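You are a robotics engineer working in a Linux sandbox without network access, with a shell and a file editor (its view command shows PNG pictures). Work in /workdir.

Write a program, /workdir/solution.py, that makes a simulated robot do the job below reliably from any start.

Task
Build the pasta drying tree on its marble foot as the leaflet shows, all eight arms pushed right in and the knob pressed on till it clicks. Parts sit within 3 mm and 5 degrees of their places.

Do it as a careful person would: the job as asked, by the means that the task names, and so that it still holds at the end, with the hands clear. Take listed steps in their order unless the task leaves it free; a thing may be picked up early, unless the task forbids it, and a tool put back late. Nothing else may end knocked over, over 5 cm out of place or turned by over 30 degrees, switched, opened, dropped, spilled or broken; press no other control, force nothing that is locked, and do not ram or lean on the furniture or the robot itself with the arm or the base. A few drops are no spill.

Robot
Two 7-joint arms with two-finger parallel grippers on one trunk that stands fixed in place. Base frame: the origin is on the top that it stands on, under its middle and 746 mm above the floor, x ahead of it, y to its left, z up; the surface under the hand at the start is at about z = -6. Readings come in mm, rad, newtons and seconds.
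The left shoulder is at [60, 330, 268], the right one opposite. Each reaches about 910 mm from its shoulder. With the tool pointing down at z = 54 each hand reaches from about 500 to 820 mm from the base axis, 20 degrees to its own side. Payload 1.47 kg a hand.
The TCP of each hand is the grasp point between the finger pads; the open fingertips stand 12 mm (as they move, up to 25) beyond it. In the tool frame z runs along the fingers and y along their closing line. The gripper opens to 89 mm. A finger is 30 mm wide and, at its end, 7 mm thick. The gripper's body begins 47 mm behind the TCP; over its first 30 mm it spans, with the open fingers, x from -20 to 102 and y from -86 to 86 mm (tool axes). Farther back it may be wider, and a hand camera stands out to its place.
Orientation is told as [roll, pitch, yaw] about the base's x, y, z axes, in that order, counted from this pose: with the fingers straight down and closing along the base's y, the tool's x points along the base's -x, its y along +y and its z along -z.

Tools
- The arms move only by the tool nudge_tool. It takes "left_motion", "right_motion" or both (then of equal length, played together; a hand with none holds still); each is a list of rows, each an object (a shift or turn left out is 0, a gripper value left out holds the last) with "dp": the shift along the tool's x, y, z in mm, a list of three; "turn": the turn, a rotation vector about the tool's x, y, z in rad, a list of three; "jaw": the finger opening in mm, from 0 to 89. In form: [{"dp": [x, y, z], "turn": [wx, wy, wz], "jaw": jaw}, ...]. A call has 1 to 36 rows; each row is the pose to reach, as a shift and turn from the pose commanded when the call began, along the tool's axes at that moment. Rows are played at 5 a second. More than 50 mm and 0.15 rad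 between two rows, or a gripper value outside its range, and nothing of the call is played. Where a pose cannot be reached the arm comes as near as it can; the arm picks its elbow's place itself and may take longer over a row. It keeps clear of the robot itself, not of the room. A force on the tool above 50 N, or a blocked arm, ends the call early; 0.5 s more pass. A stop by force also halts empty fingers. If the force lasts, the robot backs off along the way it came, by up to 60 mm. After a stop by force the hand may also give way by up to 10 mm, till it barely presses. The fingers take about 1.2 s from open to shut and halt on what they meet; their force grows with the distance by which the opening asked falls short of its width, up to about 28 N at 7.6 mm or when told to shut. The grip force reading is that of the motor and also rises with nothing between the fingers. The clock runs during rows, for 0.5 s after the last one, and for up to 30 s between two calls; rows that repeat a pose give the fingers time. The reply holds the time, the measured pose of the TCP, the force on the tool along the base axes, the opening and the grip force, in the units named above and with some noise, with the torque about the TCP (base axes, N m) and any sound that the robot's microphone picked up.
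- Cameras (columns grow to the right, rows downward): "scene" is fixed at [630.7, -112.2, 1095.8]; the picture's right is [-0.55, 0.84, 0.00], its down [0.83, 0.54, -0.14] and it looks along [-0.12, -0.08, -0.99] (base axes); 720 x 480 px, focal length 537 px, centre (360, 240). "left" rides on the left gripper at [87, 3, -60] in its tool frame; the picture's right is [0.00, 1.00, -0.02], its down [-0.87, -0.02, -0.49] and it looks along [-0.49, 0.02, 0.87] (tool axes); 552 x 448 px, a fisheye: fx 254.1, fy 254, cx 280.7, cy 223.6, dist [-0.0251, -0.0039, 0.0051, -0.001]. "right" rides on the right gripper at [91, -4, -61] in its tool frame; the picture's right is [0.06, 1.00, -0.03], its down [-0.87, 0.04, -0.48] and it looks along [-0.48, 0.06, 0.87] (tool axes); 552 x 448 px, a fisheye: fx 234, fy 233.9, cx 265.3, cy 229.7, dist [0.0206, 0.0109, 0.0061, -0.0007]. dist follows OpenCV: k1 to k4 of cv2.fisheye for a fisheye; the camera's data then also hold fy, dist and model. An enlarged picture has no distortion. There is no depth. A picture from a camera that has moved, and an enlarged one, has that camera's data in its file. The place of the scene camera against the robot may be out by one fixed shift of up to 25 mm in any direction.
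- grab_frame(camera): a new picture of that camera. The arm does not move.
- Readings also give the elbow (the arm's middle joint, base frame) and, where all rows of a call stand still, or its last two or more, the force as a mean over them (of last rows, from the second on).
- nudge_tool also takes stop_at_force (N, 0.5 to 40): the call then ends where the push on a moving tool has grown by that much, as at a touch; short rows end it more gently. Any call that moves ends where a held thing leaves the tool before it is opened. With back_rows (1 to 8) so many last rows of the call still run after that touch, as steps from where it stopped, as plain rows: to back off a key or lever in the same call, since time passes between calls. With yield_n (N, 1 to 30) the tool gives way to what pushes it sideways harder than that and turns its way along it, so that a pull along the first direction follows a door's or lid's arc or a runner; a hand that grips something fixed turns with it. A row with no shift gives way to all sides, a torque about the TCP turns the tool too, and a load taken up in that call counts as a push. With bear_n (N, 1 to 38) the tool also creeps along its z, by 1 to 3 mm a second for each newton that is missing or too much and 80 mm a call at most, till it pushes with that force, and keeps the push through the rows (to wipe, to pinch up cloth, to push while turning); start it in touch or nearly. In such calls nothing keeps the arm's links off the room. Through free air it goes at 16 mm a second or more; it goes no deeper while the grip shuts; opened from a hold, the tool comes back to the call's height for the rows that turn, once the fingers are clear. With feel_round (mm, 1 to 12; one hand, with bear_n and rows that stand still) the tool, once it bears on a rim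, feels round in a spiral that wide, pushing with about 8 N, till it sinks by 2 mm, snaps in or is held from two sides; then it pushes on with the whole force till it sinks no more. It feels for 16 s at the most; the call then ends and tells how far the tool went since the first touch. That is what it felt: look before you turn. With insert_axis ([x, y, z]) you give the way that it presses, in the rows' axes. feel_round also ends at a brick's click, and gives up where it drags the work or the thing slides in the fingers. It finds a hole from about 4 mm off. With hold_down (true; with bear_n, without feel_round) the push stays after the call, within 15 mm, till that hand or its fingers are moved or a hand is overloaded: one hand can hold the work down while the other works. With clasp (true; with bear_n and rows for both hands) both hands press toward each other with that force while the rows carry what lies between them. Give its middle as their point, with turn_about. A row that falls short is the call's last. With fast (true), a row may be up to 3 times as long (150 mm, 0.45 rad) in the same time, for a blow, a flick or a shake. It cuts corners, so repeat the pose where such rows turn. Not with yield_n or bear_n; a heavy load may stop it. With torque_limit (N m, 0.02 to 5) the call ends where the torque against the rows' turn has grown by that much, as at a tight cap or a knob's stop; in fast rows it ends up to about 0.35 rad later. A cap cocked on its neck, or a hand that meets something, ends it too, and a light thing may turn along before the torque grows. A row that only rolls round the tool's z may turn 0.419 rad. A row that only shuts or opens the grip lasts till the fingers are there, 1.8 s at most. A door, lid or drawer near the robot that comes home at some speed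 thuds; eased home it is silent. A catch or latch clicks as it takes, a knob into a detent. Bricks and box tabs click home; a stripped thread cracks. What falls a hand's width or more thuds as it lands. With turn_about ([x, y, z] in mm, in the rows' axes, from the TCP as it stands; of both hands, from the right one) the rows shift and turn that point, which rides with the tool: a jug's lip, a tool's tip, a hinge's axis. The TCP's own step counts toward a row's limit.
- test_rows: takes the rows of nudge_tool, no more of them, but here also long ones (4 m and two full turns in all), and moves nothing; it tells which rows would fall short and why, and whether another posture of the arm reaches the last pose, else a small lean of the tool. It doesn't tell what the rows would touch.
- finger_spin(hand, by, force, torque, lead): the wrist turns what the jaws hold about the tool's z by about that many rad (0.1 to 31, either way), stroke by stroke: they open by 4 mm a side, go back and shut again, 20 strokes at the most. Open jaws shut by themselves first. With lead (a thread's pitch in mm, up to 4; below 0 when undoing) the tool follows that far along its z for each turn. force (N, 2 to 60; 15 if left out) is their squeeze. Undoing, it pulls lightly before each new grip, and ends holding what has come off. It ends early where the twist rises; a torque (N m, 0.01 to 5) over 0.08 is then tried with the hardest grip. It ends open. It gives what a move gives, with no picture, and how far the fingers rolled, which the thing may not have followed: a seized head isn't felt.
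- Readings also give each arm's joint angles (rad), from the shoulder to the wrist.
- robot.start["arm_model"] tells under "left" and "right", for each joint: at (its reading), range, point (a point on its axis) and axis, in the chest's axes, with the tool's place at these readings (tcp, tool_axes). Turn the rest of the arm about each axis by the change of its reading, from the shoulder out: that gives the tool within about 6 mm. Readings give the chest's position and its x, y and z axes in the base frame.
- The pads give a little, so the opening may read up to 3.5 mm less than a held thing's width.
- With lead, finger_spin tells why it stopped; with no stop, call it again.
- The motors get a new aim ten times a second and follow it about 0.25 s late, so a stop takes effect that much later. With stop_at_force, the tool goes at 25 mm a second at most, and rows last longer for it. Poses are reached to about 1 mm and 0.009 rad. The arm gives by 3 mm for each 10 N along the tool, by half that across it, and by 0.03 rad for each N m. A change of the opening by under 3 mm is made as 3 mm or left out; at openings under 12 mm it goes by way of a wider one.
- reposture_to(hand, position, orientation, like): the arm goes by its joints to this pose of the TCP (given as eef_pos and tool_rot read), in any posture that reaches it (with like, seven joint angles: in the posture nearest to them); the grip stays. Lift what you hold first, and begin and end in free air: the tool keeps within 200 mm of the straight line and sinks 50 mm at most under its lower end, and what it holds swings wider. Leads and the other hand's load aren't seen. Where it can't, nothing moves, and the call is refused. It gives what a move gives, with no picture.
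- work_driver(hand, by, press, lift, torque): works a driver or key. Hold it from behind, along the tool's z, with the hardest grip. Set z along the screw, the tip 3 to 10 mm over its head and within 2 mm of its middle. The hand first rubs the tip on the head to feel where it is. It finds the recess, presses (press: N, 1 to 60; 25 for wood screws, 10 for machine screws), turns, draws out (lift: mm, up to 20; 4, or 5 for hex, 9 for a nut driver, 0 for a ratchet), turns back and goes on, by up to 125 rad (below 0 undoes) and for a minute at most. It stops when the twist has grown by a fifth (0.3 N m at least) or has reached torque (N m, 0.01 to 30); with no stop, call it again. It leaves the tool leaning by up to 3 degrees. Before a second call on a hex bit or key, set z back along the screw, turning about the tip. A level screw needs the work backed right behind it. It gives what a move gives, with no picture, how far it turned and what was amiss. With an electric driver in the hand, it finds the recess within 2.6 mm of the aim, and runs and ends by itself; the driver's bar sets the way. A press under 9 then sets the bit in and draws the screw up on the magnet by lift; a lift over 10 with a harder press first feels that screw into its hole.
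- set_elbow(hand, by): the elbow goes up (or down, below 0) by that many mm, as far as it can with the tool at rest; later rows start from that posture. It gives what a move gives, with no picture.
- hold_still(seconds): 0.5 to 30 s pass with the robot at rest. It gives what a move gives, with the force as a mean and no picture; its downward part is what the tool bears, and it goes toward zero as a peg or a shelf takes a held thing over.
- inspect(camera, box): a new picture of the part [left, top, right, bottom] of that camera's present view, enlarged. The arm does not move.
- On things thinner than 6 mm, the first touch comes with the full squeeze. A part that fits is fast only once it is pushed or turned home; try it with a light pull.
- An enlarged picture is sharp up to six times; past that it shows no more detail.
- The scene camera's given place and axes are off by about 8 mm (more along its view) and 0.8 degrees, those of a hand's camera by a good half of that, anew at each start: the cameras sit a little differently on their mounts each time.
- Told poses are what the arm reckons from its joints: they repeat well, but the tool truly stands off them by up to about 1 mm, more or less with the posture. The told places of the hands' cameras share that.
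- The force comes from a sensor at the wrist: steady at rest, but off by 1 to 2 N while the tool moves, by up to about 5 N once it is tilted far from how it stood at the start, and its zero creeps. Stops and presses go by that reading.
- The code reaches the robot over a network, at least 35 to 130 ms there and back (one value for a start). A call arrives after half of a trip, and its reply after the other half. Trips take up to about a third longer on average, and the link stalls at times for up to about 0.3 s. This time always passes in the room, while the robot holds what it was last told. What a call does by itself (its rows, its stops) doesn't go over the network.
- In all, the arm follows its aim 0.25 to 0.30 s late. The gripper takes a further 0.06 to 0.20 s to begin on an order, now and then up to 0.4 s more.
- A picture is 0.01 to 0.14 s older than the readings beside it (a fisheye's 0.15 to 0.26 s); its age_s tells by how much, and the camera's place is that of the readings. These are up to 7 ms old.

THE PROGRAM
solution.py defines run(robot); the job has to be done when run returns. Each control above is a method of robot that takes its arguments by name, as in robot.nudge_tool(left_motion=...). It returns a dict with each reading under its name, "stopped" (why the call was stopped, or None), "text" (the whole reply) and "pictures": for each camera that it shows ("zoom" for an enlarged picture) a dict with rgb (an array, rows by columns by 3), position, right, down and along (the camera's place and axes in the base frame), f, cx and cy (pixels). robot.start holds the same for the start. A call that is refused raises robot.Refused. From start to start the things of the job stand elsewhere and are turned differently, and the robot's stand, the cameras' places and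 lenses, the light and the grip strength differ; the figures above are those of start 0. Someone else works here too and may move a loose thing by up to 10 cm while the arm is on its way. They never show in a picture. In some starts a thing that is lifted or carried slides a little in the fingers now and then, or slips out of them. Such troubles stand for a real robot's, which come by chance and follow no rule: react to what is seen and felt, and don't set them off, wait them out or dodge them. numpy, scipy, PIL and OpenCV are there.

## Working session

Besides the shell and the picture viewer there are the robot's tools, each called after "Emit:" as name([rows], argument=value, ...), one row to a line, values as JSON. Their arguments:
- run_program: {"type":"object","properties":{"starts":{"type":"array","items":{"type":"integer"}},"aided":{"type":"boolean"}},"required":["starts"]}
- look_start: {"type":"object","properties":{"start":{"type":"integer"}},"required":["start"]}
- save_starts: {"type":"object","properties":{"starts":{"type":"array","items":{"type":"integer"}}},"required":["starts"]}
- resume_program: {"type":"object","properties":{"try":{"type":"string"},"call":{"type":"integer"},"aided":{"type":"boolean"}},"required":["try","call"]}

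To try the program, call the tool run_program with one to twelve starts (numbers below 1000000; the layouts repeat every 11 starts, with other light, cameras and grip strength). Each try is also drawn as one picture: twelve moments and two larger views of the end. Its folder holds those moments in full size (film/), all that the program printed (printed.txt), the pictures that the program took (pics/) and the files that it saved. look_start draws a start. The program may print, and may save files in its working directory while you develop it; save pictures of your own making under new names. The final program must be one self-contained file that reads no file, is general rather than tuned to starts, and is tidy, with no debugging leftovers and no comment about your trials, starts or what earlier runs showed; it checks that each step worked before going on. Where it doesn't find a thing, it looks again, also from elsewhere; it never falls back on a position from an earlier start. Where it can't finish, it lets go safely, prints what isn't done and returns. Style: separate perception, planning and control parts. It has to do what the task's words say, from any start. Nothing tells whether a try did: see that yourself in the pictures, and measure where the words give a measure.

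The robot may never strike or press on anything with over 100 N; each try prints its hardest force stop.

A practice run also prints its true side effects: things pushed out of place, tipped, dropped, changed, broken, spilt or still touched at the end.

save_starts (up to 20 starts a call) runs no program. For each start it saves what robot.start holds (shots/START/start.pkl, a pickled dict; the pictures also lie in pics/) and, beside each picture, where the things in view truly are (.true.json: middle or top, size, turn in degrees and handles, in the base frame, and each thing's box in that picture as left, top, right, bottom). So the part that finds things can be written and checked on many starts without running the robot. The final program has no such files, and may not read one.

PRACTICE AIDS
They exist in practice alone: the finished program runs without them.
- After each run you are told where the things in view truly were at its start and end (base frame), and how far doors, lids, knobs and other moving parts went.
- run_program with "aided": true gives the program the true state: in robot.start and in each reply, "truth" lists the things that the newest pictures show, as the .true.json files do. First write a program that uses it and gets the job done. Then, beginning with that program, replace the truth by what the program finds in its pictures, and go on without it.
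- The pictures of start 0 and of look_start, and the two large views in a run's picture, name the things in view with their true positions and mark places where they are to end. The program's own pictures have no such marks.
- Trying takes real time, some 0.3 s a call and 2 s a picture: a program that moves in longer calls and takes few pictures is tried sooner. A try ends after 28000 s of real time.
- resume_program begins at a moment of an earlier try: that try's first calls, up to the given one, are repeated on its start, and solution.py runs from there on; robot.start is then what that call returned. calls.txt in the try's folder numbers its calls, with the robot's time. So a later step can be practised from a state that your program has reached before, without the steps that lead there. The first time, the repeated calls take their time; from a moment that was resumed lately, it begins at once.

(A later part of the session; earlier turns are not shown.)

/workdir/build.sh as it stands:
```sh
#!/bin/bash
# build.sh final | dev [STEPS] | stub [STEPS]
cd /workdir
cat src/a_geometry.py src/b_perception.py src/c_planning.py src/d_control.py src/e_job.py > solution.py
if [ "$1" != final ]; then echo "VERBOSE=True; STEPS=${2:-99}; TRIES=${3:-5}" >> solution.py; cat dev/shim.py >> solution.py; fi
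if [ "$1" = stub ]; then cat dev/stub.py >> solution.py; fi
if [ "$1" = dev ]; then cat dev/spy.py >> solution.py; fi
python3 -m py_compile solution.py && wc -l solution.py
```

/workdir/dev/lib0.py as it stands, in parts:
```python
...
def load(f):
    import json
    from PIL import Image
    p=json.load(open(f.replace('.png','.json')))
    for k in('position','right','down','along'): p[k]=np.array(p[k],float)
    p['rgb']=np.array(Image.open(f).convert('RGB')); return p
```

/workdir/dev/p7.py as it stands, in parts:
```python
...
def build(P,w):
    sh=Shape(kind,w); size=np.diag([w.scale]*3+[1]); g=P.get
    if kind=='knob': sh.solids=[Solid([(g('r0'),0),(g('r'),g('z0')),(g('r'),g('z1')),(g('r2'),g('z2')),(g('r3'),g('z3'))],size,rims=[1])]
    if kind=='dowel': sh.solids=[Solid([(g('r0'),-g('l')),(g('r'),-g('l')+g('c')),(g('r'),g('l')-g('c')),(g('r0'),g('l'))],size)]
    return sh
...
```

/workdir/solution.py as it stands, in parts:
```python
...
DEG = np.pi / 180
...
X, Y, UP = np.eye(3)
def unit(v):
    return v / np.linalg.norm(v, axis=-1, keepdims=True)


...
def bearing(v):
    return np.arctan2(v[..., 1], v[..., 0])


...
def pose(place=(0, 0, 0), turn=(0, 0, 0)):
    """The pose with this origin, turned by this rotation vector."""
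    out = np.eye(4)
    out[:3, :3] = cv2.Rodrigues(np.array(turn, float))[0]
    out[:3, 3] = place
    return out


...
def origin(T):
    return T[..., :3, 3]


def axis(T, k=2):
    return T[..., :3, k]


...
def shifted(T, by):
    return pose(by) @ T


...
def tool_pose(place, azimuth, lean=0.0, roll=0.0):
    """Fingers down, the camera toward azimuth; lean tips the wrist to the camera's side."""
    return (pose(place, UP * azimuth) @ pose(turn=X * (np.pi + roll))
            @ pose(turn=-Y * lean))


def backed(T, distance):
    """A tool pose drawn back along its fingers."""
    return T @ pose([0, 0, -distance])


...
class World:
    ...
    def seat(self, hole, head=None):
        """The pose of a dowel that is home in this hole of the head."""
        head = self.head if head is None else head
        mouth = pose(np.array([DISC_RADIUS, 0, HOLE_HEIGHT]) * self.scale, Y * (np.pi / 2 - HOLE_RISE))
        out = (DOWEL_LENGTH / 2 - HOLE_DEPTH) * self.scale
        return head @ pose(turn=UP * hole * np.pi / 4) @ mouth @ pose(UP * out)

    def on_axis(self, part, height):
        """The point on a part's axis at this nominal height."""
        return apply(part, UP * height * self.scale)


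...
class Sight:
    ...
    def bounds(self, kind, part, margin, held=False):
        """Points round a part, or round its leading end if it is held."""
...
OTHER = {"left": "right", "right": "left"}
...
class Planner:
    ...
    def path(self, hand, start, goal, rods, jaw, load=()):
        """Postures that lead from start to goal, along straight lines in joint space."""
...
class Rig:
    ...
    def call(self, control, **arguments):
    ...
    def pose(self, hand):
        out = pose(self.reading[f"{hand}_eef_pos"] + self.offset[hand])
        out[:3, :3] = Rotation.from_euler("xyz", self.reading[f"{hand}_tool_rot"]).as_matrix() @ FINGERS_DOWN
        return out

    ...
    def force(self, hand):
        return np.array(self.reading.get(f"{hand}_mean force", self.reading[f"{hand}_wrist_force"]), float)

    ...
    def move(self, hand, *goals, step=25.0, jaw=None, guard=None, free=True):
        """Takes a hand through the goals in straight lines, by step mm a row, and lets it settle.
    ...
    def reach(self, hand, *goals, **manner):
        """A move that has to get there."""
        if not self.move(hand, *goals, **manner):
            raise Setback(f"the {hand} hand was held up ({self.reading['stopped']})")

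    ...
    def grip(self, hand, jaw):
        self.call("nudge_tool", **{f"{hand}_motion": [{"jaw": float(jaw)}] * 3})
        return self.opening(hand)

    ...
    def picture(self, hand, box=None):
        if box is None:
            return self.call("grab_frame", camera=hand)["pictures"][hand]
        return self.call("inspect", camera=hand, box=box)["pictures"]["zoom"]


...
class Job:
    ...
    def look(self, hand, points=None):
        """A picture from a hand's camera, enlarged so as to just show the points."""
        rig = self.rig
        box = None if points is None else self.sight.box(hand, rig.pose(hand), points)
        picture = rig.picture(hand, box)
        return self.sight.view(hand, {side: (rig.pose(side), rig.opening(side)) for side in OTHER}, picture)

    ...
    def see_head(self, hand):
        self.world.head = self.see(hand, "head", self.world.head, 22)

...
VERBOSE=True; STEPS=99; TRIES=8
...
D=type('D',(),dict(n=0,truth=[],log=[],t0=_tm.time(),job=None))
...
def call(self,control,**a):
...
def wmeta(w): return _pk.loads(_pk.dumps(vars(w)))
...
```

```bash
cd /workdir && cat dev/stub.py; grep -a "^## " runs/030_start4/printed.txt; head -5 runs/030_start4/calls.txt; sed -n 170,200p runs/030_start4/calls.txt | cut -c1-100; awk '/^## arm_1/,/^## arm_2/' runs/030_start4/printed.txt | tail -48 | cut -c1-200
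```

```text
def scan(self,view,hidden,seen):
    D.log.append(dict(f='scan',view=vmeta(view),hidden=hidden,world=wmeta(self.world),kinds=list(seen)))
    for kind in seen:
        for t in D.truth:
            if t['name']==NAMES[kind] and t['centre'][2]<60:
                p=true_pose(kind,t,self.world)
                if all(np.linalg.norm(origin(p)-origin(q))>8 for _,q in seen[kind]): seen[kind].append((0.5 if STEPS==3 else 2,p))
def calibrate(self,views):
    w=self.world; D.log.append(dict(f='calibrate',views={h:[vmeta(v) for v in vs] for h,vs in views.items()},world=wmeta(w),mounts=dict(self.mounts)))
    t=[t for t in D.truth if t['name']=='marble foot'][0]; w.scale=t['size'][0]/170; w.foot=true_pose('foot',t,w); w.table=w.foot[2,3]-26*w.scale
    return {}
def fit(self,kind,guess,views,how):
    w=self.world; D.log.append(dict(f='fit',kind=kind,guess=guess.copy(),views=[vmeta(v) for v in views],how=how,world=wmeta(w),tools={h:D.job.rig.pose(h) for h in OTHER},jaws={h:D.job.rig.opening(h) for h in OTHER}))
    if how=='held' or not views[-1].picture['truth']: return guess
    c=[true_pose(kind,t,w,guess) for t in D.truth if t['name']==NAMES[kind]]
    if not c: return guess if how!='lying' else None
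    p=min(c,key=lambda p:np.linalg.norm(origin(p)-origin(guess)))
    print('  fit',kind,how,origin(p)-origin(guess),[(t['centre'],t['yaw'],t['tilt']) for t in D.truth if t['name']==NAMES[kind] and kind!='dowel'])
    return p if np.linalg.norm(origin(p)-origin(guess))<22 else None
Sight.scan=scan; Sight.calibrate=calibrate; Sight.fit=fit; Sight.rails=lambda self,d,v: np.empty((0,3))
## raising_the_hands call 0 t 0.0 real 0
## finding_the_foot call 6 t 10.9 real 9
## finding_the_parts call 55 t 70.4 real 84
## the_post call 79 t 95.8 real 127
## the_head call 105 t 142.3 real 195
## laying_the_knob_ready call 128 t 177.1 real 248
## arm_1 call 128 t 177.1 real 248
## arm_2 call 180 t 252.8 real 383
## arm_3 call 238 t 335.2 real 530
## arm_4 call 303 t 436.2 real 692
## arm_5 call 362 t 526.9 real 841
## arm_6 call 417 t 605.6 real 981
## arm_7 call 489 t 711.4 real 1160
## arm_8 call 574 t 843.9 real 1393
## the_knob call 640 t 957.4 real 1607
## pressing_the_knob_on call 669 t 1007.5 real 1679
## squaring_the_head call 678 t 1022.6 real 1701
## end call 689 t 1045.8 real 1739 cpu 57 filled 8
1 1.6 s nudge_tool
2 2.9 s nudge_tool
3 5.0 s reposture_to
4 7.1 s reposture_to
5 9.1 s reposture_to
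170 237.2 s nudge_tool
171 239.4 s nudge_tool
172 240.8 s nudge_tool
173 242.2 s nudge_tool
174 243.7 s nudge_tool
175 244.9 s nudge_tool
176 246.2 s nudge_tool
177 248.1 s nudge_tool
178 249.7 s nudge_tool
179 251.3 s nudge_tool
180 252.8 s nudge_tool
181 255.2 s reposture_to
182 256.9 s reposture_to
183 258.5 s reposture_to
184 260.0 s reposture_to
185 261.9 s nudge_tool
186 263.5 s nudge_tool
187 263.6 s inspect
188 265.1 s nudge_tool
189 265.2 s inspect
190 267.5 s nudge_tool
191 267.5 s inspect
192 270.1 s nudge_tool
193 271.9 s nudge_tool
194 273.8 s nudge_tool
195 273.9 s inspect
196 275.8 s nudge_tool
197 275.9 s inspect
198 278.7 s reposture_to
199 280.4 s reposture_to
200 281.5 s reposture_to
   . 149 hold_head rep r 207.4 [ 397.5 -125.7  340. ] F [-0.6  0.6 -0.3] M [-0.09, -0.09, 0.03] o 49.9 dq 0.01 
   . 150 hold_head rep r 209.7 [228.5  47.8 309.3] F [-0.5  0.3 -0.2] M [-0.04, -0.06, 0.01] o 49.9 dq 0.05 
   . 151 hold_head nud r 210.9 [228.5  47.8 309.2] F [-0.5  0.3 -0.2] M [-0.04, -0.09, 0.01] o 49.9  
  fit see_head head n [152] mark 0.75 at [228.9  48.1 171.3] moved [ 0.5  0.2 -0.2] [-0.   0.   0.2] err [-0.2  0.1  0. ] yaw 0.2 tilt 0.2/0
   . 153 hold_head nud r 212.7 [228.8  47.9 281.8] F [-0.3  0.5 -0.5] M [-0.03, -0.06, 0.01] o 49.9  
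   . 154 grasp nud r 215.6 [228.8  48.3 253.8] F [-0.4  0.4 -0.2] M [-0.05, -0.04, 0.01] o 49.9  
   . 155 grasp nud r 218.2 [228.8  48.3 253.9] F [-0.4  0.3 -0.1] M [0.0, -0.03, 0.01] o 31.5  
  fit see_head head n [156] mark 0.72 at [228.3  48.2 171.1] moved [-0.5  0.2 -0.3] [-0.1 -0.  -0. ] err [-0.8  0.3 -0.2] yaw 0.2 tilt 0.2/0
   . 157 sight_dowel nud l 219.8 [281.4 237.6 247. ] F [ 0.3 -0.   0.1] M [0.03, 0.04, -0.02] o 11.5  
   . 159 sight_dowel nud l 221.2 [273.2 207.9 243.2] F [ 0.3 -0.2  0.4] M [0.01, 0.05, -0.02] o 11.5  
  fit sight_dowel dowel n [158, 160] mark 0.75 at [266.6 184.1 222.8] moved [-0.6 -0.1 -0.9] [-0.3  0.3 -0.1] err [-0.4 -0.9  0.8] yaw -0.4 tilt 84.3/6
   . 161 aim_load nud l 223.2 [270.7 198.4 242.3] F [ 0.4 -0.2  0. ] M [0.01, 0.06, -0.03] o 11.5  
   . 162 aim_load nud l 224.3 [270.7 198.5 241.4] F [ 0.3 -0.   0.1] M [0.03, 0.06, -0.02] o 11.5  
   . 163 feed nud l 226.3 [268.3 189.1 241.3] F [1.  2.5 1.3] M [-0.04, 0.09, -0.05] o 11.5  
    feed [2.7 5.6] [-0.1 -0.1  0.9]
   . 164 feed nud l 227.8 [267.  185.3 240.6] F [1.5 4.1 2.2] M [-0.03, 0.07, -0.02] o 11.5  
    feed [4.5 8.9] [-0.  -0.2  1.6]
   . 165 feed nud l 229.4 [266.4 182.4 240.5] F [ 3.5 12.7  3.2] M [0.09, 0.06, -0.07] o 11.5  
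    feed [13.4  9.6] [-0.4 -0.1  1.7]
   . 166 feed nud l 231.0 [267.6 185.9 240.3] F [0.5 1.6 0.4] M [0.12, 0.02, -0.02] o 11.5  
   . 167 let_go nud l 232.6 [267.6 185.9 240.3] F [0.4 0.3 0.5] M [0.02, 0.05, -0.03] o 25.5  
   . 168 let_go nud l 233.9 [278.9 228.2 244.9] F [0.5 0.7 0.3] M [-0.03, 0.06, -0.02] o 25.5  
   . 169 press_dowel nud l 235.5 [290.9 267.6 234.8] F [0.5 0.7 0.3] M [-0.05, 0.05, 0.0] o 25.5  
   . 170 press_dowel nud l 237.2 [290.8 267.6 234.8] F [0.3 0.4 0.4] M [-0.06, 0.05, 0.0] o 0.0  
   . 171 push_end nud l 239.4 [286.8 255.  233.2] F [ 6.8 22.7  2.5] M [0.01, 0.05, 0.0] o 0.0  
   . 171 push_end nud r 239.4 [228.5  46.  254.5] F [ -6.  -18.    6.2] M [-0.3, 0.04, 0.03] o 31.5  
    press [23.3 16. ] [ 0.3 -0.  -0.2] 6.3
   . 172 push_end nud l 240.8 [286.3 251.2 231.3] F [ 7.7 25.5  2.7] M [0.0, 0.07, -0.01] o 0.0  
   . 172 push_end nud r 240.8 [228.8  48.6 254.5] F [ -6.1 -21.1   6.2] M [-0.59, 0.09, 0.06] o 31.5  
    press [26.3  9.4] [ 0.3 -0.  -0.3] 6.3
   . 173 push_end nud l 242.2 [284.9 244.9 230. ] F [ 7.6 25.7  2.8] M [-0.01, 0.02, -0.01] o 0.0  
   . 173 push_end nud r 242.2 [229.2  49.9 254.4] F [ -6.3 -21.7   4.7] M [-0.63, 0.04, 0.08] o 31.5  
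    press [26.5  1.5] [ 0.   0.  -0.2] 4.8
   . 174 push_end nud l 243.7 [283.6 239.4 228.5] F [10.2 34.6  3.8] M [0.03, 0.03, 0.0] o 0.0  
   . 174 push_end nud r 243.7 [228.7  47.6 254.3] F [ -7.9 -28.3   5.1] M [-0.48, 0.0, 0.08] o 31.5  
    press [35.7 -1.9] [ 0.  -0.   0.3] 5.2
   . 175 push_end nud l 244.9 [283.3 239.2 227.9] F [12.3 42.5  3.8] M [0.02, 0.06, 0.0] o 0.0  
   . 175 push_end nud r 244.9 [229.   47.5 254.1] F [-10.3 -35.3   5.9] M [-0.63, 0.06, 0.09] o 31.5  
    press [43.9 -2.2] [ 0.1  0.  -0.5] 6.0
   . 176 push_end nud l 246.2 [283.6 239.9 227.1] F [11.8 41.3  3.5] M [0.02, 0.03, -0.01] o 0.0  
   . 176 push_end nud r 246.2 [229.   48.2 253.9] F [-10.1 -35.    4.8] M [-0.72, 0.06, 0.07] o 31.5  
    press [42.6 -2.2] [-0.1  0.1 -0.5] 4.9
   . 177 press_dowel nud l 248.1 [290.  267.9 234.2] F [0.3 0.6 0.3] M [-0.09, 0.05, 0.0] o 0.0  
   . 177 press_dowel nud r 248.1 [228.7  48.6 253.8] F [-0.6  0.4 -0.2] M [-0.14, -0.05, 0.01] o 31.5  
   . 178 press_dowel nud l 249.7 [290.5 267.5 284.6] F [0.2 0.6 0.6] M [-0.11, 0.08, -0.01] o 0.0  
   . 179 let_go nud r 251.3 [228.7  48.7 253.7] F [-0.6  0.6 -0.2] M [-0.07, -0.1, 0.01] o 49.7  
   . 180 let_go nud r 252.8 [228.5  48.2 308.6] F [-0.7  0.3  0. ] M [-0.05, -0.06, 0.02] o 49.7  
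## arm_2 call 180 t 252.8 real 383
```

```bash
cd /workdir && cat src/b_perception.py
```

```text
# ======================================================================================
# Perception: the parts' known shapes are fitted to the edges in the hand cameras' pictures
# ======================================================================================

SQUARE = np.array([(1, 1), (-1, 1), (-1, -1), (1, -1)], float)
EASED_SQUARE = np.array([(1, .9), (.9, 1), (-.9, 1), (-1, .9), (-1, -.9), (-.9, -1), (.9, -1), (1, -.9)])
# How far a part may be from where it is expected: mm along, and degrees round, the x, y and z axes.
LYING, RESTING, ANYWHERE = (8, 8, 0.8, 0.3, 0.3, 5), (6, 6, 5, 3, 3, 4), (9, 9, 12, 2, 2, 9)
STANDING = (4, 4, 1, 1.5, 1.5, 5)
CHECKED, HELD, SLID = (2, 0.9, 1, 0.25, 0.6, 0.4), (3, 0.8, 3, 1, 3, 1), (8, 1, 8, 2, 12, 2)
MOUNT_ERRORS = np.array([[4.0], [0.4 * DEG], [0.6]])        # usual: a camera's shift and turn, a hand's offset
FAIR = {"foot": 0.45, "post": 0.5, "head": 0.36, "dowel": 0.55, "knob": 0.5}    # share of edges that has to match
HAIR = 0.2                  # by which an outline may seem wider or narrower than it is
LONG = ("post", "dowel")


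class Solid:
    """A convex body: a cross-section (round, unless given) scaled by a profile of radii and heights.
    Besides its outline, the rims with the listed numbers show as edges."""

    def __init__(self, profile, frame=np.eye(4), section=None, rims=()):
        radii, heights = np.array([(0, profile[0][1]), *profile, (0, profile[-1][1])], float).T
        if section is None:
            sides = 4 * int(2.4 * np.sqrt(radii.max()))
            section = [heading(2 * np.pi * k / sides)[:2] * (1 + 3.3 / sides ** 2) for k in range(sides)]
        self.rings = apply(frame, radii[:, None, None] * np.pad(section, [(0, 0), (0, 1)]) + heights[:, None, None] * UP)
        around = np.roll(self.rings, -1, 1) - self.rings
        self.normals = unit(np.cross(around[:-1] + around[1:], np.diff(self.rings, axis=0)))
        self.offsets = (self.normals * self.rings[:-1]).sum(-1)
        self.rims = np.isin(np.arange(len(profile)), rims)[:, None]

    def edges(self, eye):
        """Segments that show as edges from the eye, directed so that the body is on their left."""
        front = self.normals @ eye > self.offsets
        before = np.roll(front, 1, 1)
        level = np.stack([self.rings, np.roll(self.rings, -1, 1)], 2)[1:-1]
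        rising = np.stack([self.rings[:-1], self.rings[1:]], 2)
        return np.vstack([level[front[1:] & (~front[:-1] | self.rims)], level[front[:-1] & ~front[1:], ::-1],
                          rising[before & ~front], rising[front & ~before, ::-1]])

    def hides(self, eye, points):
        normals = self.normals.reshape(-1, 3)
        slope = unit(eye - points) @ normals.T + 1e-12
        crossing = (self.offsets.ravel() - 0.3 - points @ normals.T) / slope
        return np.where(slope < 0, crossing, 0).max(1) < np.where(slope > 0, crossing, np.inf).min(1)


class Shape:
    """A part as convex bodies, the rims of holes in them, and bodies that only screen it."""

    def __init__(self, kind, world):
        size = np.diag([world.scale] * 3 + [1])
        self.kind, self.screens, holes = kind, [], []
        dowel = [(4, -DOWEL_LENGTH / 2), (DOWEL_RADIUS, 2 - DOWEL_LENGTH / 2),
                 (DOWEL_RADIUS, DOWEL_LENGTH / 2 - 2), (4, DOWEL_LENGTH / 2)]
        if kind == "foot":
            self.solids = [Solid([(FOOT_RADIUS, 1.5 - FOOT_HEIGHT), (FOOT_RADIUS, -3), (FOOT_RADIUS - 4, 0)], size)]
            holes = [apply(size, np.pad(SQUARE * FOOT_HOLE / 2, [(0, 0), (0, 1)]))]
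        elif kind == "post":
            end, shoulder, side = POST_LENGTH / 2, POST_LENGTH / 2 - TENON_LENGTH, POST_WIDTH / 2
            self.solids = [Solid([(side - 1, -shoulder), (side, 1 - shoulder), (side, shoulder - 1),
                                  (side - 1, shoulder)], size, EASED_SQUARE),
                           Solid([(TENON_WIDTH / 2, -end), (TENON_WIDTH / 2, end)], size, SQUARE, rims=[0, 1])]
        elif kind == "head":
            self.solids = [Solid([(18.5, 0), (18.5, 24)], size),
                           Solid([(18.5, 20.5), (DISC_RADIUS, 27.4), (DISC_RADIUS, 50.1), (30.6, 52.5)], size, rims=[2]),
                           Solid([(NECK_RADIUS, 50), (NECK_RADIUS, NECK_TOP)], size, rims=[1]),
                           Solid([(PEG_RADIUS, 60), (PEG_RADIUS, PEG_TOP - 1.4), (3.7, PEG_TOP)], size, rims=[2])]
            across, up = HOLE_RADIUS * np.array([heading(k * np.pi / 10)[:2] for k in range(20)]).T
            rim = np.column_stack([np.sqrt(DISC_RADIUS ** 2 - across ** 2), across, HOLE_HEIGHT + up])
            holes = [apply(pose(turn=UP * hole * np.pi / 4) @ size, rim) for hole in {*range(8)} - world.filled]
            for hole in world.filled:
                seat = world.seat(hole, np.eye(4)) @ size
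                self.solids.append(Solid([(DOWEL_RADIUS, -70), (DOWEL_RADIUS, -35)], seat))
                self.screens.append(Solid(dowel, seat))
        elif kind == "dowel":
            self.solids = [Solid(dowel, size)]
        else:
            self.solids = [Solid([(11.2, 0), (KNOB_RADIUS, 3.5), (KNOB_RADIUS, 18.6), (12.8, 21.1), (6.1, KNOB_HEIGHT)],
                                 size, rims=[1])]
        self.holes = [np.stack([rim, np.roll(rim, 1, 0)], 1) for rim in holes]

    def strokes(self, part, view, count):
        """Short pieces, in the part's frame, of the edges that it would show in this pose."""
        eye = apply(inverse(part), origin(view.camera))
        segments = np.vstack([solid.edges(eye) for solid in self.solids] + self.holes)
        lengths = np.linalg.norm(np.diff(unit(segments - eye), axis=1)[:, 0], axis=1) + 0.5 / np.linalg.norm(eye)
        places = np.interp((np.arange(1500) + 0.5) / 1500 * lengths.sum(), np.r_[0, np.cumsum(lengths)],
                           np.arange(len(segments) + 1))
        starts, ends = segments[places.astype(int)].transpose(1, 0, 2)
        points = starts + (places % 1)[:, None] * (ends - starts)
        strokes = np.stack([points, points + 0.3 * unit(ends - starts)], 1)
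        strokes = strokes[view.shows(apply(part, points))]
        strokes = strokes[::max(1, len(strokes) // (2 * count))]
        for solid in self.solids + self.screens:
            strokes = strokes[~solid.hides(eye, strokes[:, 0])]
        return strokes[np.linspace(0, len(strokes) - 1, min(count, len(strokes))).astype(int)]


def may_be(kind, rgb):
    """Whether colours could be those of a part, in light or shade."""
    red, green, blue = np.log(rgb + 6.0).T
    fits = {"foot": np.abs(red - blue) < 0.6, "knob": green - red > -0.2, "head": red - blue > -0.3}
    return (rgb.max(1) < 28) | fits.get(kind, red - blue > 0.2)


def sample(image, pixels):
    """An image's values at pixels given as (column, row)."""
    planes = [map_coordinates(plane, np.moveaxis(pixels, -1, 0)[::-1], order=1, mode="nearest")
              for plane in np.moveaxis(np.atleast_3d(image), 2, 0)]
    return np.stack(planes, -1) if image.ndim == 3 else planes[0]


class Edges:
    """The sharp edges in a picture, each with a direction across it and the colour behind it."""

    def __init__(self, rgb):
        image = cv2.GaussianBlur(rgb.astype(np.float32), (0, 0), 1.0)
        light = image.mean(2)
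        vivid = 2.5 * image - 1.5 * light[..., None]
        slope = cv2.Sobel(vivid, -1, 1, 0) + 1j * cv2.Sobel(vivid, -1, 0, 1)
        slope = np.sqrt((slope ** 2).mean(2)) / 8
        strength = np.abs(slope)
        contrast = strength / np.sqrt(light + 10)
        faintness = max(0.05, 2.5 * np.median(contrast)) / (contrast + 1e-6)
        rows, columns = np.nonzero(faintness < 1)
        pixels, peak = np.column_stack([columns, rows]).astype(float), strength[rows, columns]
        across = np.column_stack([slope.real[rows, columns], slope.imag[rows, columns]]) / peak[:, None]
        wide_a, near_a, near_b, wide_b = (sample(strength, pixels + k * across) for k in (-3.5, -1, 1, 3.5))
        crest = (peak > near_a) & (peak >= near_b) & (peak > 0.8 * (wide_a + wide_b))
        shift = (near_a - near_b)[crest] / (near_a + near_b - 2 * peak)[crest] / 2
        self.pixels = np.tile(pixels[crest] + shift[:, None] * across[crest], (2, 1))
        self.across = np.vstack([across[crest], -across[crest]])
        self.doubt = np.tile(0.95 * faintness[rows, columns][crest], 2)
        self.colours = sample(image, self.pixels - 3 * self.across)
        self.trees = {}

    def nearest(self, kind, strokes, slack):
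        """For strokes in the picture: how well an edge of such a part matches each, from 1 down to
        0 at slack pixels or half a radian off, and that edge's pixel."""
        if (kind, slack) not in self.trees:
            keys = np.column_stack([self.pixels / slack, 2 * self.across, self.doubt])
            self.trees[kind, slack] = KDTree(np.vstack([keys[may_be(kind, self.colours)], np.full(5, -1e3)]))
        tree, starts = self.trees[kind, slack], strokes[..., 0, :]
        gaps, found = tree.query(np.concatenate([starts / slack, 2 * outward(strokes), 0 * starts[..., :1]], -1),
                                 distance_upper_bound=1)
        return 1 - np.minimum(gaps, 1) ** 2, tree.data[found % tree.n, :2] * slack


def outward(strokes):
    return unit(strokes[..., 1, :] - strokes[..., 0, :])[..., ::-1] * [-1, 1]


class View:
    """A picture, its lens, the pose of its camera, and the poses and openings of the hands."""

    def __init__(self, picture, camera, hands=()):
        self.picture, self.camera, self.hands = picture, camera, hands
        self.focal = np.array([picture["f"], picture.get("fy", picture["f"])], float)
        self.centre = np.array([picture["cx"], picture["cy"]], float)
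        self.size = np.array(picture["rgb"].shape[1::-1])
        self.screens = []
        for tool, jaw in hands:
            self.screens += [Solid([(1, -60), (1, FINGERTIP + 1 - ((jaw - 15) / 21) ** 2)],
                                   tool @ pose(Y * side * (jaw / 2 + 7)), SQUARE * [16.5, 8]) for side in (-1, 1)]
            self.screens.append(Solid([(1, -140), (1, -45)], tool, SQUARE * [20, 53 + 0.37 * jaw]))

    @cached_property
    def edges(self):
        return Edges(self.picture["rgb"])

    def within(self, frame):
        """The same view, told in another frame."""
        back = inverse(frame)
        return View(self.picture, back @ self.camera, [(back @ tool, jaw) for tool, jaw in self.hands])

    def project(self, points, camera=None):
        seen = apply(inverse(self.camera if camera is None else camera), points)
        if self.picture.get("model") != "fisheye":
            return seen[..., :2] / np.maximum(seen[..., 2:], 1e-3) * self.focal + self.centre
        off = np.linalg.norm(seen[..., :2], axis=-1, keepdims=True) + 1e-9
        angle = np.arctan2(off, seen[..., 2:])
        bent = angle * np.polyval([*self.picture["dist"][::-1], 1], np.minimum(angle, 1.4) ** 2)
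        return seen[..., :2] * bent / off * self.focal + self.centre

    def shows(self, points):
        pixels = self.project(points)
        shown = np.all((pixels > 4) & (pixels < self.size - 5), -1)
        for screen in self.screens:
            shown &= ~screen.hides(origin(self.camera), points)
        return shown

    def pixels_per_mm(self, point):
        steps = self.project(point + self.camera[:3, :2].T) - self.project(point)
        return np.sqrt(abs(np.linalg.det(steps)))


def nudged(part, changes):
    """A pose after changes, each a shift and a turn about its origin."""
    out = np.broadcast_to(part, changes.shape[:-1] + (4, 4)).copy()
    out[..., :3, :3] = Rotation.from_rotvec(changes[..., 3:]).as_matrix() @ part[:3, :3]
    out[..., :3, 3] += changes[..., :3]
    return out


class Fit:
    """The pose, near a guess, in which a shape best matches the edges in some views."""

    def __init__(self, shape, guess, views, spread):
        self.shape, self.guess, self.views = shape, guess, views
        self.spread = np.array(spread) * np.repeat([1, DEG], 3)
        self.zooms = [view.pixels_per_mm(origin(guess)) for view in views]
        part = max((self.polish(start) for start in self.search()), key=self.match)
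        slide = max(self.slides(), key=lambda slide: self.marks((part @ slide)[None], 1.0, 250)[0])
        self.guess = guess @ slide
        self.part = max([self.polish(part @ slide), part], key=self.match)
        self.mark = self.match(self.part)

    def change(self, part):
        return np.r_[origin(part) - origin(self.guess), turn_of(part @ inverse(self.guess))]

    def marks(self, parts, slack, count):
        """How well the shape matches in each of some poses that are much like the first."""
        marks = [np.zeros((len(parts), 1))]
        for view, zoom in zip(self.views, self.zooms):
            strokes = self.shape.strokes(parts[0], view, count)
            placed = strokes.reshape(-1, 3) @ parts[:, :3, :3].transpose(0, 2, 1) + origin(parts)[:, None]
            drawn = view.project(placed).reshape(len(parts), -1, 2, 2)
            marks.append(view.edges.nearest(self.shape.kind, drawn, max(2.0, slack * zoom))[0])
        return np.hstack(marks).mean(1)

    def match(self, part):
        return self.marks(part[None], 0.5, 250)[0]

    def search(self):
        """A few likely poses, from a cloud of them that draws together where the edges match."""
        random = np.random.default_rng(0)
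        changes = np.vstack([np.zeros(6), random.normal(size=(1500, 6)) * self.spread])
        for slack in (5.0, 3.0, 1.8):
            marks = self.marks(nudged(self.guess, changes), slack, 48) - 0.002 * ((changes / self.spread) ** 2).sum(1)
            stride = np.minimum(slack / 2.5 / np.repeat([1, 50], 3), self.spread / 2)
            leaders = []
            for _ in range(12):
                leaders.append(changes[marks.argmax()])
                marks[np.abs((changes - leaders[-1]) / np.repeat([slack, slack / 50], 3)).max(1) < 0.8] = -np.inf
            changes = np.vstack([leaders, np.repeat(leaders, 60, 0) + random.normal(size=(720, 6)) * stride])
        return nudged(self.guess, changes[:3])

    def slides(self):
        """Steps of the motion that changes the outline least."""
        if self.shape.kind in LONG:
            return [pose(UP * shift) for shift in np.arange(-24, 25, 1.5)]
        period = {"foot": np.pi / 2, "head": np.pi / 4, "knob": 0}[self.shape.kind]
        return [pose(turn=UP * angle) for angle in np.unique(np.linspace(-period / 2, period / 2, 25))]

    def polish(self, part):
        """Least squares on the nearest edges. The outline may be a hair wider or narrower than the shape's."""
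        def misses(change, pairs):
            moved = nudged(self.guess, change[:6] * self.spread)
            return np.concatenate([change] + [
                (((view.project(apply(moved, points)) - pixels) * across).sum(1) + HAIR * zoom * change[6]) * weights
                for view, zoom, points, pixels, across, weights in pairs])

        change = np.r_[self.change(part) / self.spread, 0]
        for slack in (1.8, 1.8, 1.0, 1.0, 0.5):
            pairs = []
            for view, zoom in zip(self.views, self.zooms):
                strokes = self.shape.strokes(part, view, 250)
                drawn = view.project(apply(part, strokes))
                marks, pixels = view.edges.nearest(self.shape.kind, drawn, max(2.0, slack * zoom))
                pairs.append((view, zoom, strokes[:, 0], pixels, outward(drawn), marks / np.hypot(0.7, 0.25 * zoom)))
            change = least_squares(misses, change, args=[pairs], method="lm", max_nfev=8).x
            part = nudged(self.guess, change[:6] * self.spread)
        return part


def tint(view, weights):
    return np.log(view.picture["rgb"] + np.float32(10)) @ np.float32(weights)


def ring(radius, count=12):
    return radius * np.array([heading(2 * np.pi * k / count)[:2] for k in range(count)])


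def row(half_length, y):
    return np.linspace([-half_length, y], [half_length, y], 9)


@dataclass
class Look:
    """How a loose part stands out from above."""
    level: float            # height over the table at which it shows
    weights: tuple          # of log red, green and blue
    on: np.ndarray          # points on it
    off: list               # groups of points off it
    least: float            # contrast that is worth a closer look

    def contrast(self, tint_at):
        on = tint_at(self.on)
        return 0.8 * np.min(on, 0) + 0.2 * np.mean(on, 0) - np.max([np.mean(tint_at(off), 0) for off in self.off], 0)


LOOKS = {
    "foot": Look(FOOT_HEIGHT, (0, 0.5, 0.5), np.vstack([ring(25), ring(48), ring(68)]), [ring(2), ring(108)], -0.25),
    "post": Look(18, (1.2, 0, -1), np.vstack([row(66, -6), row(66, 6)]), [row(60, -30), row(60, 30)], 0.25),
    "head": Look(42, (1, -1, 0), np.vstack([ring(16), ring(29)]), [ring(68)[:6], ring(68)[6:]], 0.06),
    "dowel": Look(REST_HEIGHT, (1.4, 0.3, -1), row(70, 0), [row(72, -13), row(72, 13), row(98, 0)[::8]], 0.22),
    "knob": Look(18, (-0.7, 1, -0.3), ring(5), [ring(32)[:6], ring(32)[6:]], 0.2)}


class Sight:
    """Finds parts in the pictures of the hand cameras."""

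    def __init__(self, world, pictures, tools):
        self.world = world
        self.lenses = {hand: pictures[hand] for hand in tools}
        self.mounts = {}
        for hand, tool in tools.items():
            axes = np.column_stack([pictures[hand][key] for key in ("right", "down", "along")])
            self.mounts[hand] = inverse(tool) @ pose(pictures[hand]["position"], Rotation.from_matrix(axes).as_rotvec())

    def view(self, hand, hands, picture):
        return View(picture, hands[hand][0] @ self.mounts[hand], hands.values())

    def box(self, hand, tool, points):
        """The part of a hand camera's picture that shows the points."""
        view = View(self.lenses[hand], tool @ self.mounts[hand])
        pixels = view.project(points)
        low = np.clip(pixels.min(0), 0, view.size - 40)
        return [int(edge) for edge in (*low, *np.clip(pixels.max(0), low + 40, view.size))]

    def bounds(self, kind, part, margin, held=False):
        """Points round a part, or round its leading end if it is held."""
        radius, low, high = {"foot": (FOOT_RADIUS, 0, 0), "socket": (FOOT_HOLE, 0, 0),
                             "post": (POST_WIDTH / 2, -90, -35 if held else 90), "head": (DISC_RADIUS, 35, 55),
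                             "dowel": (DOWEL_RADIUS, -80, -10 if held else 80),
                             "knob": (KNOB_RADIUS, 0, KNOB_HEIGHT)}[kind]
        s, flat = self.world.scale, kind in ("foot", "socket", "head")
        return apply(part, [heading(k * np.pi / 4) * (radius * s + margin) + UP * (z * s + side * margin * (not flat))
                            for k in range(8) for side, z in ((-1, low), (1, high))])

    def spot(self, kind, view, most):
        """Rough poses in which loose parts of a kind may lie, the likeliest first."""
        look, cell, border = LOOKS[kind], 2.5, 46
        grid = np.stack(np.meshgrid(np.arange(-290, 1000, cell), np.arange(-720, 740, cell),
                                    self.world.table + look.level, indexing="ij"), -1)[:, :, 0]
        plan = cv2.remap(tint(view, look.weights), np.float32(view.project(grid)), None, cv2.INTER_LINEAR)
        plan, grid = cv2.GaussianBlur(plan, (0, 0), 0.8), grid[border:-border, border:-border]

        def tint_at(angle, points):
            corners = np.rint(points @ pose(turn=UP * angle)[:2, :2].T / cell).astype(int) + border
            return [plan[i:i + grid.shape[0], j:j + grid.shape[1]] for i, j in corners]

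        angles = np.arange(0, 180 if kind in LONG else 1, 3) * DEG
        marks = np.array([look.contrast(partial(tint_at, angle)) for angle in angles])
        angles, marks, found = angles[marks.argmax(0)], marks.max(0), []
        height = {"foot": FOOT_HEIGHT, "post": POST_WIDTH / 2, "dowel": REST_HEIGHT - 3}.get(kind, 0)
        while len(found) < most and marks.max() > look.least:
            peak = np.unravel_index(marks.argmax(), marks.shape)
            place = grid[peak] + UP * (height * self.world.scale - look.level)
            if view.shows(grid[peak][None])[0]:
                found.append(pose_along(place, heading(angles[peak])) if kind in LONG else pose(place))
            near = np.abs(apply(pose(turn=-UP * angles[peak]), grid - place))[..., :2]
            marks[np.all(near < 2 * np.abs(look.on).max(0) + 13, -1)] = -np.inf
        return found

    def fit(self, kind, guess, views, spread):
        """A part's pose, or None if nothing near the guess looks like it."""
        fit = Fit(Shape(kind, self.world), guess, views, spread)
        return fit.part if fit.mark > FAIR[kind] else None

    def fit_loose(self, kind, guess, views):
        """The same for a part that lies on the table or on a rest."""
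        part = self.fit(kind, guess, views, {"foot": (12, 12, 20, 1, 1, 9), "dowel": RESTING}.get(kind, LYING))
        if part is None:
            return None
        look, view = LOOKS[kind], views[-1]
        plan = pose(origin(part) + UP * look.level * (kind in ("head", "knob")), UP * bearing(axis(part)))
        image = tint(view, look.weights)
        on, *off = (np.median(sample(image, view.project(apply(plan, np.pad(points, [(0, 0), (0, 1)])))))
                    for points in (look.on, *look.off))
        self.debug = on - max(off)
        if on - max(off) < look.least:
            return None
        if kind in LONG:
            lowest = self.world.table + self.world.scale * (DOWEL_RADIUS + 75 * abs(part[2, 2]))
            return pose_along(np.maximum(origin(part), [-np.inf, -np.inf, lowest]), axis(part))
        return pose(origin(part), UP * bearing(axis(part, 0)))

    def hunt_foot(self, view):
        """The foot's pose if it is within a hand's width of where it was."""
        for shift in sorted(itertools.product(range(-110, 111, 22), repeat=2), key=np.linalg.norm)[:89]:
            foot = self.fit("foot", shifted(self.world.foot, [*shift, 0]), [view], LYING)
            if foot is not None:
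                return foot
        return None

    def rest_stayed(self, dowel, before, after):
        """Whether the wood beside a dowel looks the same after the dowel has been lifted."""
        cells = [(x, side * y, 0) for x in range(-80, 81, 2) for y in range(16, 70, 2) for side in (1, -1)]
        points = apply(pose([*origin(dowel)[:2], self.world.table + 12], UP * bearing(axis(dowel))), cells)
        points = points[before.shows(points) & after.shows(points)]
        tints = [sample(cv2.GaussianBlur(tint(view, (1, 0, -1)), (0, 0), 7), view.project(points))
                 for view in (before, after)]
        self.debug = np.corrcoef(tints)[0, 1], np.std(tints[0])
        return np.std(tints[0]) < 0.03 or np.corrcoef(tints)[0, 1] > 0.55

    def calibrate(self, looks):
        """From looks at the foot, each a hand and its view: where the foot is, the kit's size and how the
        cameras sit on the hands. Gives how far each hand stands from where it reads, or None."""
        world, hands = self.world, list(self.mounts)
        fits = [(hand, Fit(Shape("foot", world), world.foot, [view], ANYWHERE)) for hand, view in looks]
        fits = [(hands.index(hand), fit.views[0].camera, fit.part) for hand, fit in fits if fit.mark > FAIR["foot"]]

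        def misses(guess):
            foot, growth = world.foot @ pose(guess[:3], UP * guess[3]), 1 + guess[4]
            errors = guess[5:].reshape(2, 3, 3)
            out = [errors.ravel()]
            for hand, camera, part in fits:
                shift, turn, offset = errors[hand] * MOUNT_ERRORS
                seen = inverse(camera) @ part
                seen[:3, 3] *= growth
                miss = inverse(foot) @ shifted(camera @ pose(shift, turn) @ seen, offset)
                out += [origin(miss) / (0.2 + np.linalg.norm(origin(seen)) / 700),
                        axis(miss)[:2] / (0.4 * DEG), [wrap(bearing(axis(miss, 0)), np.pi / 2) / (0.5 * DEG)]]
            return np.concatenate(out)

        solved = least_squares(misses, np.zeros(23), loss="soft_l1", x_scale="jac")
        self.debug = solved, fits
        agree = [fit[0] for fit, miss in zip(fits, solved.fun[18:].reshape(-1, 6)) if np.abs(miss[:3]).max() < 4]
        if min(agree.count(0), agree.count(1)) < 3:
            return None
        world.foot = world.foot @ pose(solved.x[:3], UP * solved.x[3])
        world.scale *= 1 + solved.x[4]
        world.table = world.on_axis(world.foot, -FOOT_HEIGHT)[2]
        errors = dict(zip(hands, solved.x[5:].reshape(2, 3, 3) * MOUNT_ERRORS))
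        for hand in hands:
            self.mounts[hand] = self.mounts[hand] @ pose(*errors[hand][:2])
        return {hand: errors[hand][2] for hand in hands}
```

```bash
cd /workdir && cat > dev/mkresume.py <<'EOF'
"""python3 dev/mkresume.py RUN STEP EXPFILE : dev build + state of that step + experiment(job)"""
import sys,pickle,os,base64
run,step,exp=sys.argv[1],int(sys.argv[2]),sys.argv[3]
os.system('./build.sh dev 99 '+(sys.argv[4] if len(sys.argv)>4 else '4'))
e=[e for e in pickle.load(open(f'runs/{run}/log.pkl','rb')) if e['f']=='state' and e['step']==step][0]
import glob
st=pickle.load(open(sorted(glob.glob('shots/*/start.pkl'))[0],'rb'))
n=run.split('start')[1]
if os.path.exists(f'shots/{n}/start.pkl'): st=pickle.load(open(f'shots/{n}/start.pkl','rb'))
else: print('no shot of this start: lenses wrong')
lens={h:{k:v for k,v in st['pictures'][h].items() if k!='rgb'} for h in('left','right')}
import numpy as np, json
def plain(x):
    if isinstance(x,np.ndarray): return {'__a':x.tolist()}
    if isinstance(x,set): return {'__s':[int(i) for i in x]}
    if isinstance(x,dict): return {k:plain(v) for k,v in x.items()}
    if isinstance(x,(list,tuple)): return [plain(v) for v in x]
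    if isinstance(x,np.generic): return x.item()
    return x
blob=json.dumps(plain(dict(e,lens=lens,shape=list(st['pictures']['left']['rgb'].shape),start={k:st[k] for k in('arm_model','chest axes','chest position')})))
print('state at call',e['call'])
open('solution.py','a').write('''
import json as _js
_S=_js.loads(%r,object_hook=lambda d:np.array(d['__a']) if '__a' in d else set(d['__s']) if '__s' in d else d)
'''%blob+open(exp).read()+'''
def run(robot):
    R=type('R',(),dict(__getattr__=lambda s,k:getattr(robot,k)))()
    R.start=dict(_S['start'],**{k:v for k,v in robot.start.items() if k!='pictures'},pictures={h:dict(l,rgb=np.zeros(_S['shape'])) for h,l in _S['lens'].items()})
    job=D.job=Job(R); vars(job.world).update(_S['world']); job.sight.mounts.update(_S['mounts']); job.rig.offset=_S['offset']; job.rig.aim={h:job.rig.pose(h) for h in OTHER}
    try: experiment(job)
    except Exception: print(_tb.format_exc()[-1500:])
    try: D.log.append(dict(f='end',views=[],truth=sum([robot.grab_frame(camera=c).get('truth') or [] for c in('scene','left','right')],[]),world=wmeta(job.world)))
    except Exception: pass
    _pk.dump(D.log,open('log.pkl','wb')); print(' '*2000)
''')
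EOF
cat > dev/x3.py <<'EOF'
def experiment(job):
    global VERBOSE; VERBOSE=False
    rig,w=job.rig,job.world; hand,holder='left','right'; hole=list(w.filled)[0]
    job.see_head(holder); seat=w.seat(hole); side=unit(np.cross(UP,axis(seat)))
    def tell(tag):
        job.see_head(holder); s=w.seat(hole)
        v=job.look(holder,job.sight.bounds('dowel',s,12))
        T=v.picture['truth'] or []
        h=[t for t in T if t['name']=='round head']; d=[t for t in T if t['name']=='dowel arm' and t['centre'][2]>100]
        print('T',tag,'F',rig.force(hand)@np.array([axis(seat),side,UP]).T,[(t['centre'],t['yaw'],t['tilt'],t['foot_top_z']) for t in h+d])
    tell('start')
    g=backed(tool_pose(w.on_axis(seat,62),bearing(axis(seat)),-5*DEG),14)
    rig.reach(hand,shifted(g,UP*40),jaw=34); rig.reach(hand,g,step=8)
    tell('open')
    for s in (1,-1):
        for k in (12,15,18,21):
            rig.move(hand,shifted(g,side*s*k),step=3,free=False); tell('side %d %.1f'%(s*k,(origin(rig.pose(hand))-origin(g))@side))
            if abs(rig.force(hand)@side)>3: break
        rig.move(hand,g,step=4,free=False); tell('back')
    rig.grip(hand,0); tell('shut')
    for s in (1,-1):
        for k in (3,6,9,12):
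            rig.move(hand,shifted(g,UP*s*k),step=3,free=False); tell('up %d %.1f'%(s*k,rig.pose(hand)[2,3]-g[2,3]))
            if abs(rig.force(hand)[2])>4: break
        rig.grip(hand,30); tell('released'); rig.move(hand,g,free=False); job.rig.call('hold_still',seconds=20); tell('later')
        rig.move(hand,shifted(g,UP*s*k),free=False); rig.grip(hand,0)
    rig.grip(hand,30)
EOF
python3 dev/mkresume.py 030_start4 7 dev/x3.py
```

```text
2175 solution.py
state at call 180
```

Emit:
resume_program(try="030_start4", call=178, aided=true)

```text
start 4: the program ran to its end; ended at 346 s after 74 calls; force stops 0; side effects: yd tree head is still touched; picture: runs/031_start4/film.png
truly, at the start (base frame, mm): marble foot middle [171.0, 89.0, 9.0], turned -89.0 degrees; square post middle [335.0, 194.0, 9.0], turned 178.0 degrees; round head middle [32.0, -130.0, 36.0], turned 96.0 degrees; dowel arm middle [236.0, -218.0, 14.0], turned -169.0 degrees; dowel arm middle [228.0, -174.0, 14.0], turned -169.0 degrees; dowel arm middle [219.0, -130.0, 14.0], turned -169.0 degrees; dowel arm middle [211.0, -87.0, 14.0], turned -169.0 degrees; dowel arm middle [223.0, 359.0, 14.0], turned -167.0 degrees; dowel arm middle [213.0, 403.0, 14.0], turned -167.0 degrees; dowel arm middle [203.0, 446.0, 14.0], turned -167.0 degrees; dowel arm middle [188.0, 511.0, 9.0], turned -173.0 degrees; green knob middle [-4.0, 190.0, 11.0], turned 62.0 degrees; dowel rest middle [224.0, -152.0, 5.0], turned 101.0 degrees; dowel rest middle [208.0, 424.0, 5.0], turned 103.0 degrees
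truly, at the end (base frame, mm): marble foot middle [229.0, 48.0, 9.0], turned -106.0 degrees; square post middle [229.0, 48.0, 97.0], turned 73.0 degrees; round head middle [228.0, 49.0, 212.0], turned 72.0 degrees; dowel arm middle [236.0, -217.0, 14.0], turned -169.0 degrees; dowel arm middle [228.0, -174.0, 14.0], turned -169.0 degrees; dowel arm middle [219.0, -130.0, 14.0], turned -169.0 degrees; dowel arm middle [258.0, 147.0, 215.0], turned 74.0 degrees; dowel arm middle [223.0, 359.0, 14.0], turned -167.0 degrees; dowel arm middle [213.0, 403.0, 14.0], turned -167.0 degrees; dowel arm middle [203.0, 446.0, 14.0], turned -167.0 degrees; dowel arm middle [188.0, 511.0, 9.0], turned -173.0 degrees; green knob middle [-4.0, 190.0, 11.0], turned 62.0 degrees; dowel rest middle [224.0, -152.0, 5.0], turned 101.0 degrees; dowel rest middle [208.0, 424.0, 5.0], turned 103.0 degrees
1 at [228.4  48.6 171.4] moved [ 0.4  1.  -0.1] [ 0.4 -0.  -0. ] err [ 0.3 -0.4  0.1] yaw 0.2 tilt 0.2/0
T released F [ 0.9 -0.3  0.2] [([228.0, 49.0, 212.0], 72.0, 0, [171.0, 253.0]), ([258.0, 147.0, 215.0], 74.0, 3, [205.0, 226.0])]
  fit see_head head n [67] mark 0.72 at [228.4  48.4 171.4] moved [ 0.  -0.1 -0. ] [-0. -0.  0.] err [ 0.3 -0.5  0.1] yaw 0.2 tilt 0.3/0
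T later F [ 0.4 -0.1  0.3] [([228.0, 49.0, 212.0], 72.0, 0, [171.0, 253.0]), ([258.0, 147.0, 215.0], 74.0, 3, [205.0, 226.0])]
```

```bash
cd /workdir && grep -a "^T " runs/031_start4/printed.txt | sed 's/\.0\b//g'
```

```text
T start F [ 0.7 -0.   0.6] [([228, 49, 212], 74, 0, [171, 253]), ([257, 147, 218], 74, 6, [204, 232])]
T open F [ 0.3 -0.3  0.4] [([228, 49, 212], 74, 0, [171, 253]), ([257, 147, 218], 74, 6, [204, 232])]
T side 12 11.3 F [ 0.8 -0.6  0.3] [([228, 49, 212], 74, 0, [171, 253]), ([256, 147, 218], 74, 6, [204, 232])]
T side 15 14.4 F [ 0.1 -1.1  0.2] [([228, 49, 212], 74, 0, [171, 253]), ([255, 148, 218], 75, 6, [204, 232])]
T side 18 17.1 F [ 1.  -1.6  0.1] [([228, 49, 212], 74, 0, [171, 253]), ([253, 148, 218], 76, 6, [204, 232])]
T side 21 20 F [ 0.7 -2.9 -0.2] [([227, 49, 212], 75, 0, [171, 253]), ([251, 149, 218], 77, 6, [204, 232])]
T back F [ 0.3 -0.2  0. ] [([228, 49, 212], 74, 0, [171, 253]), ([253, 148, 218], 76, 6, [204, 232])]
T side -12 -12.4 F [1.  1.1 0.1] [([228, 48, 212], 74, 0, [171, 253]), ([257, 147, 218], 74, 6, [204, 232])]
T side -15 -15.2 F [0.3 1.1 0.2] [([228, 49, 212], 74, 0, [171, 253]), ([258, 147, 218], 72, 6, [204, 232])]
T side -18 -18 F [ 0.9  1.7 -0.4] [([228, 49, 212], 73, 0, [171, 253]), ([260, 146, 218], 71, 6, [204, 232])]
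T side -21 -20.9 F [-0.1  0.9 -0.1] [([229, 49, 212], 72, 0, [171, 253]), ([262, 146, 218], 70, 6, [204, 232])]
T back F [ 0.5 -0.3  0.2] [([228, 48, 212], 72, 0, [171, 253]), ([262, 146, 218], 70, 5, [204, 232])]
T shut F [ 0.8 -1.   0.3] [([228, 48, 212], 73, 0, [171, 253]), ([257, 147, 218], 74, 5, [204, 231])]
T up 3 1.7 F [ 0.1 -1.1 -2.1] [([228, 49, 212], 73, 0, [171, 254]), ([257, 148, 219], 74, 6, [205, 234])]
T up 6 4.5 F [-1.3 -1.  -3.5] [([229, 49, 213], 73, 1, [171, 254]), ([257, 148, 221], 74, 7, [205, 236])]
T up 9 7.2 F [-1.7 -0.8 -4.2] [([229, 50, 213], 73, 1, [171, 255]), ([257, 148, 222], 74, 8, [205, 239])]
T released F [ 0.2 -0.5 -0. ] [([228, 49, 212], 72, 0, [171, 253]), ([257, 147, 220], 74, 7, [204, 236])]
T later F [ 0.6 -0.3  0.2] [([228, 49, 212], 72, 0, [171, 253]), ([258, 147, 220], 74, 7, [204, 236])]
T up -3 -1.3 F [ 4.5 -0.1  4.3] [([228, 48, 212], 72, 0, [171, 253]), ([257, 147, 215], 74, 3, [205, 225])]
T released F [ 0.9 -0.3  0.2] [([228, 49, 212], 72, 0, [171, 253]), ([258, 147, 215], 74, 3, [205, 226])]
T later F [ 0.4 -0.1  0.3] [([228, 49, 212], 72, 0, [171, 253]), ([258, 147, 215], 74, 3, [205, 226])]
```

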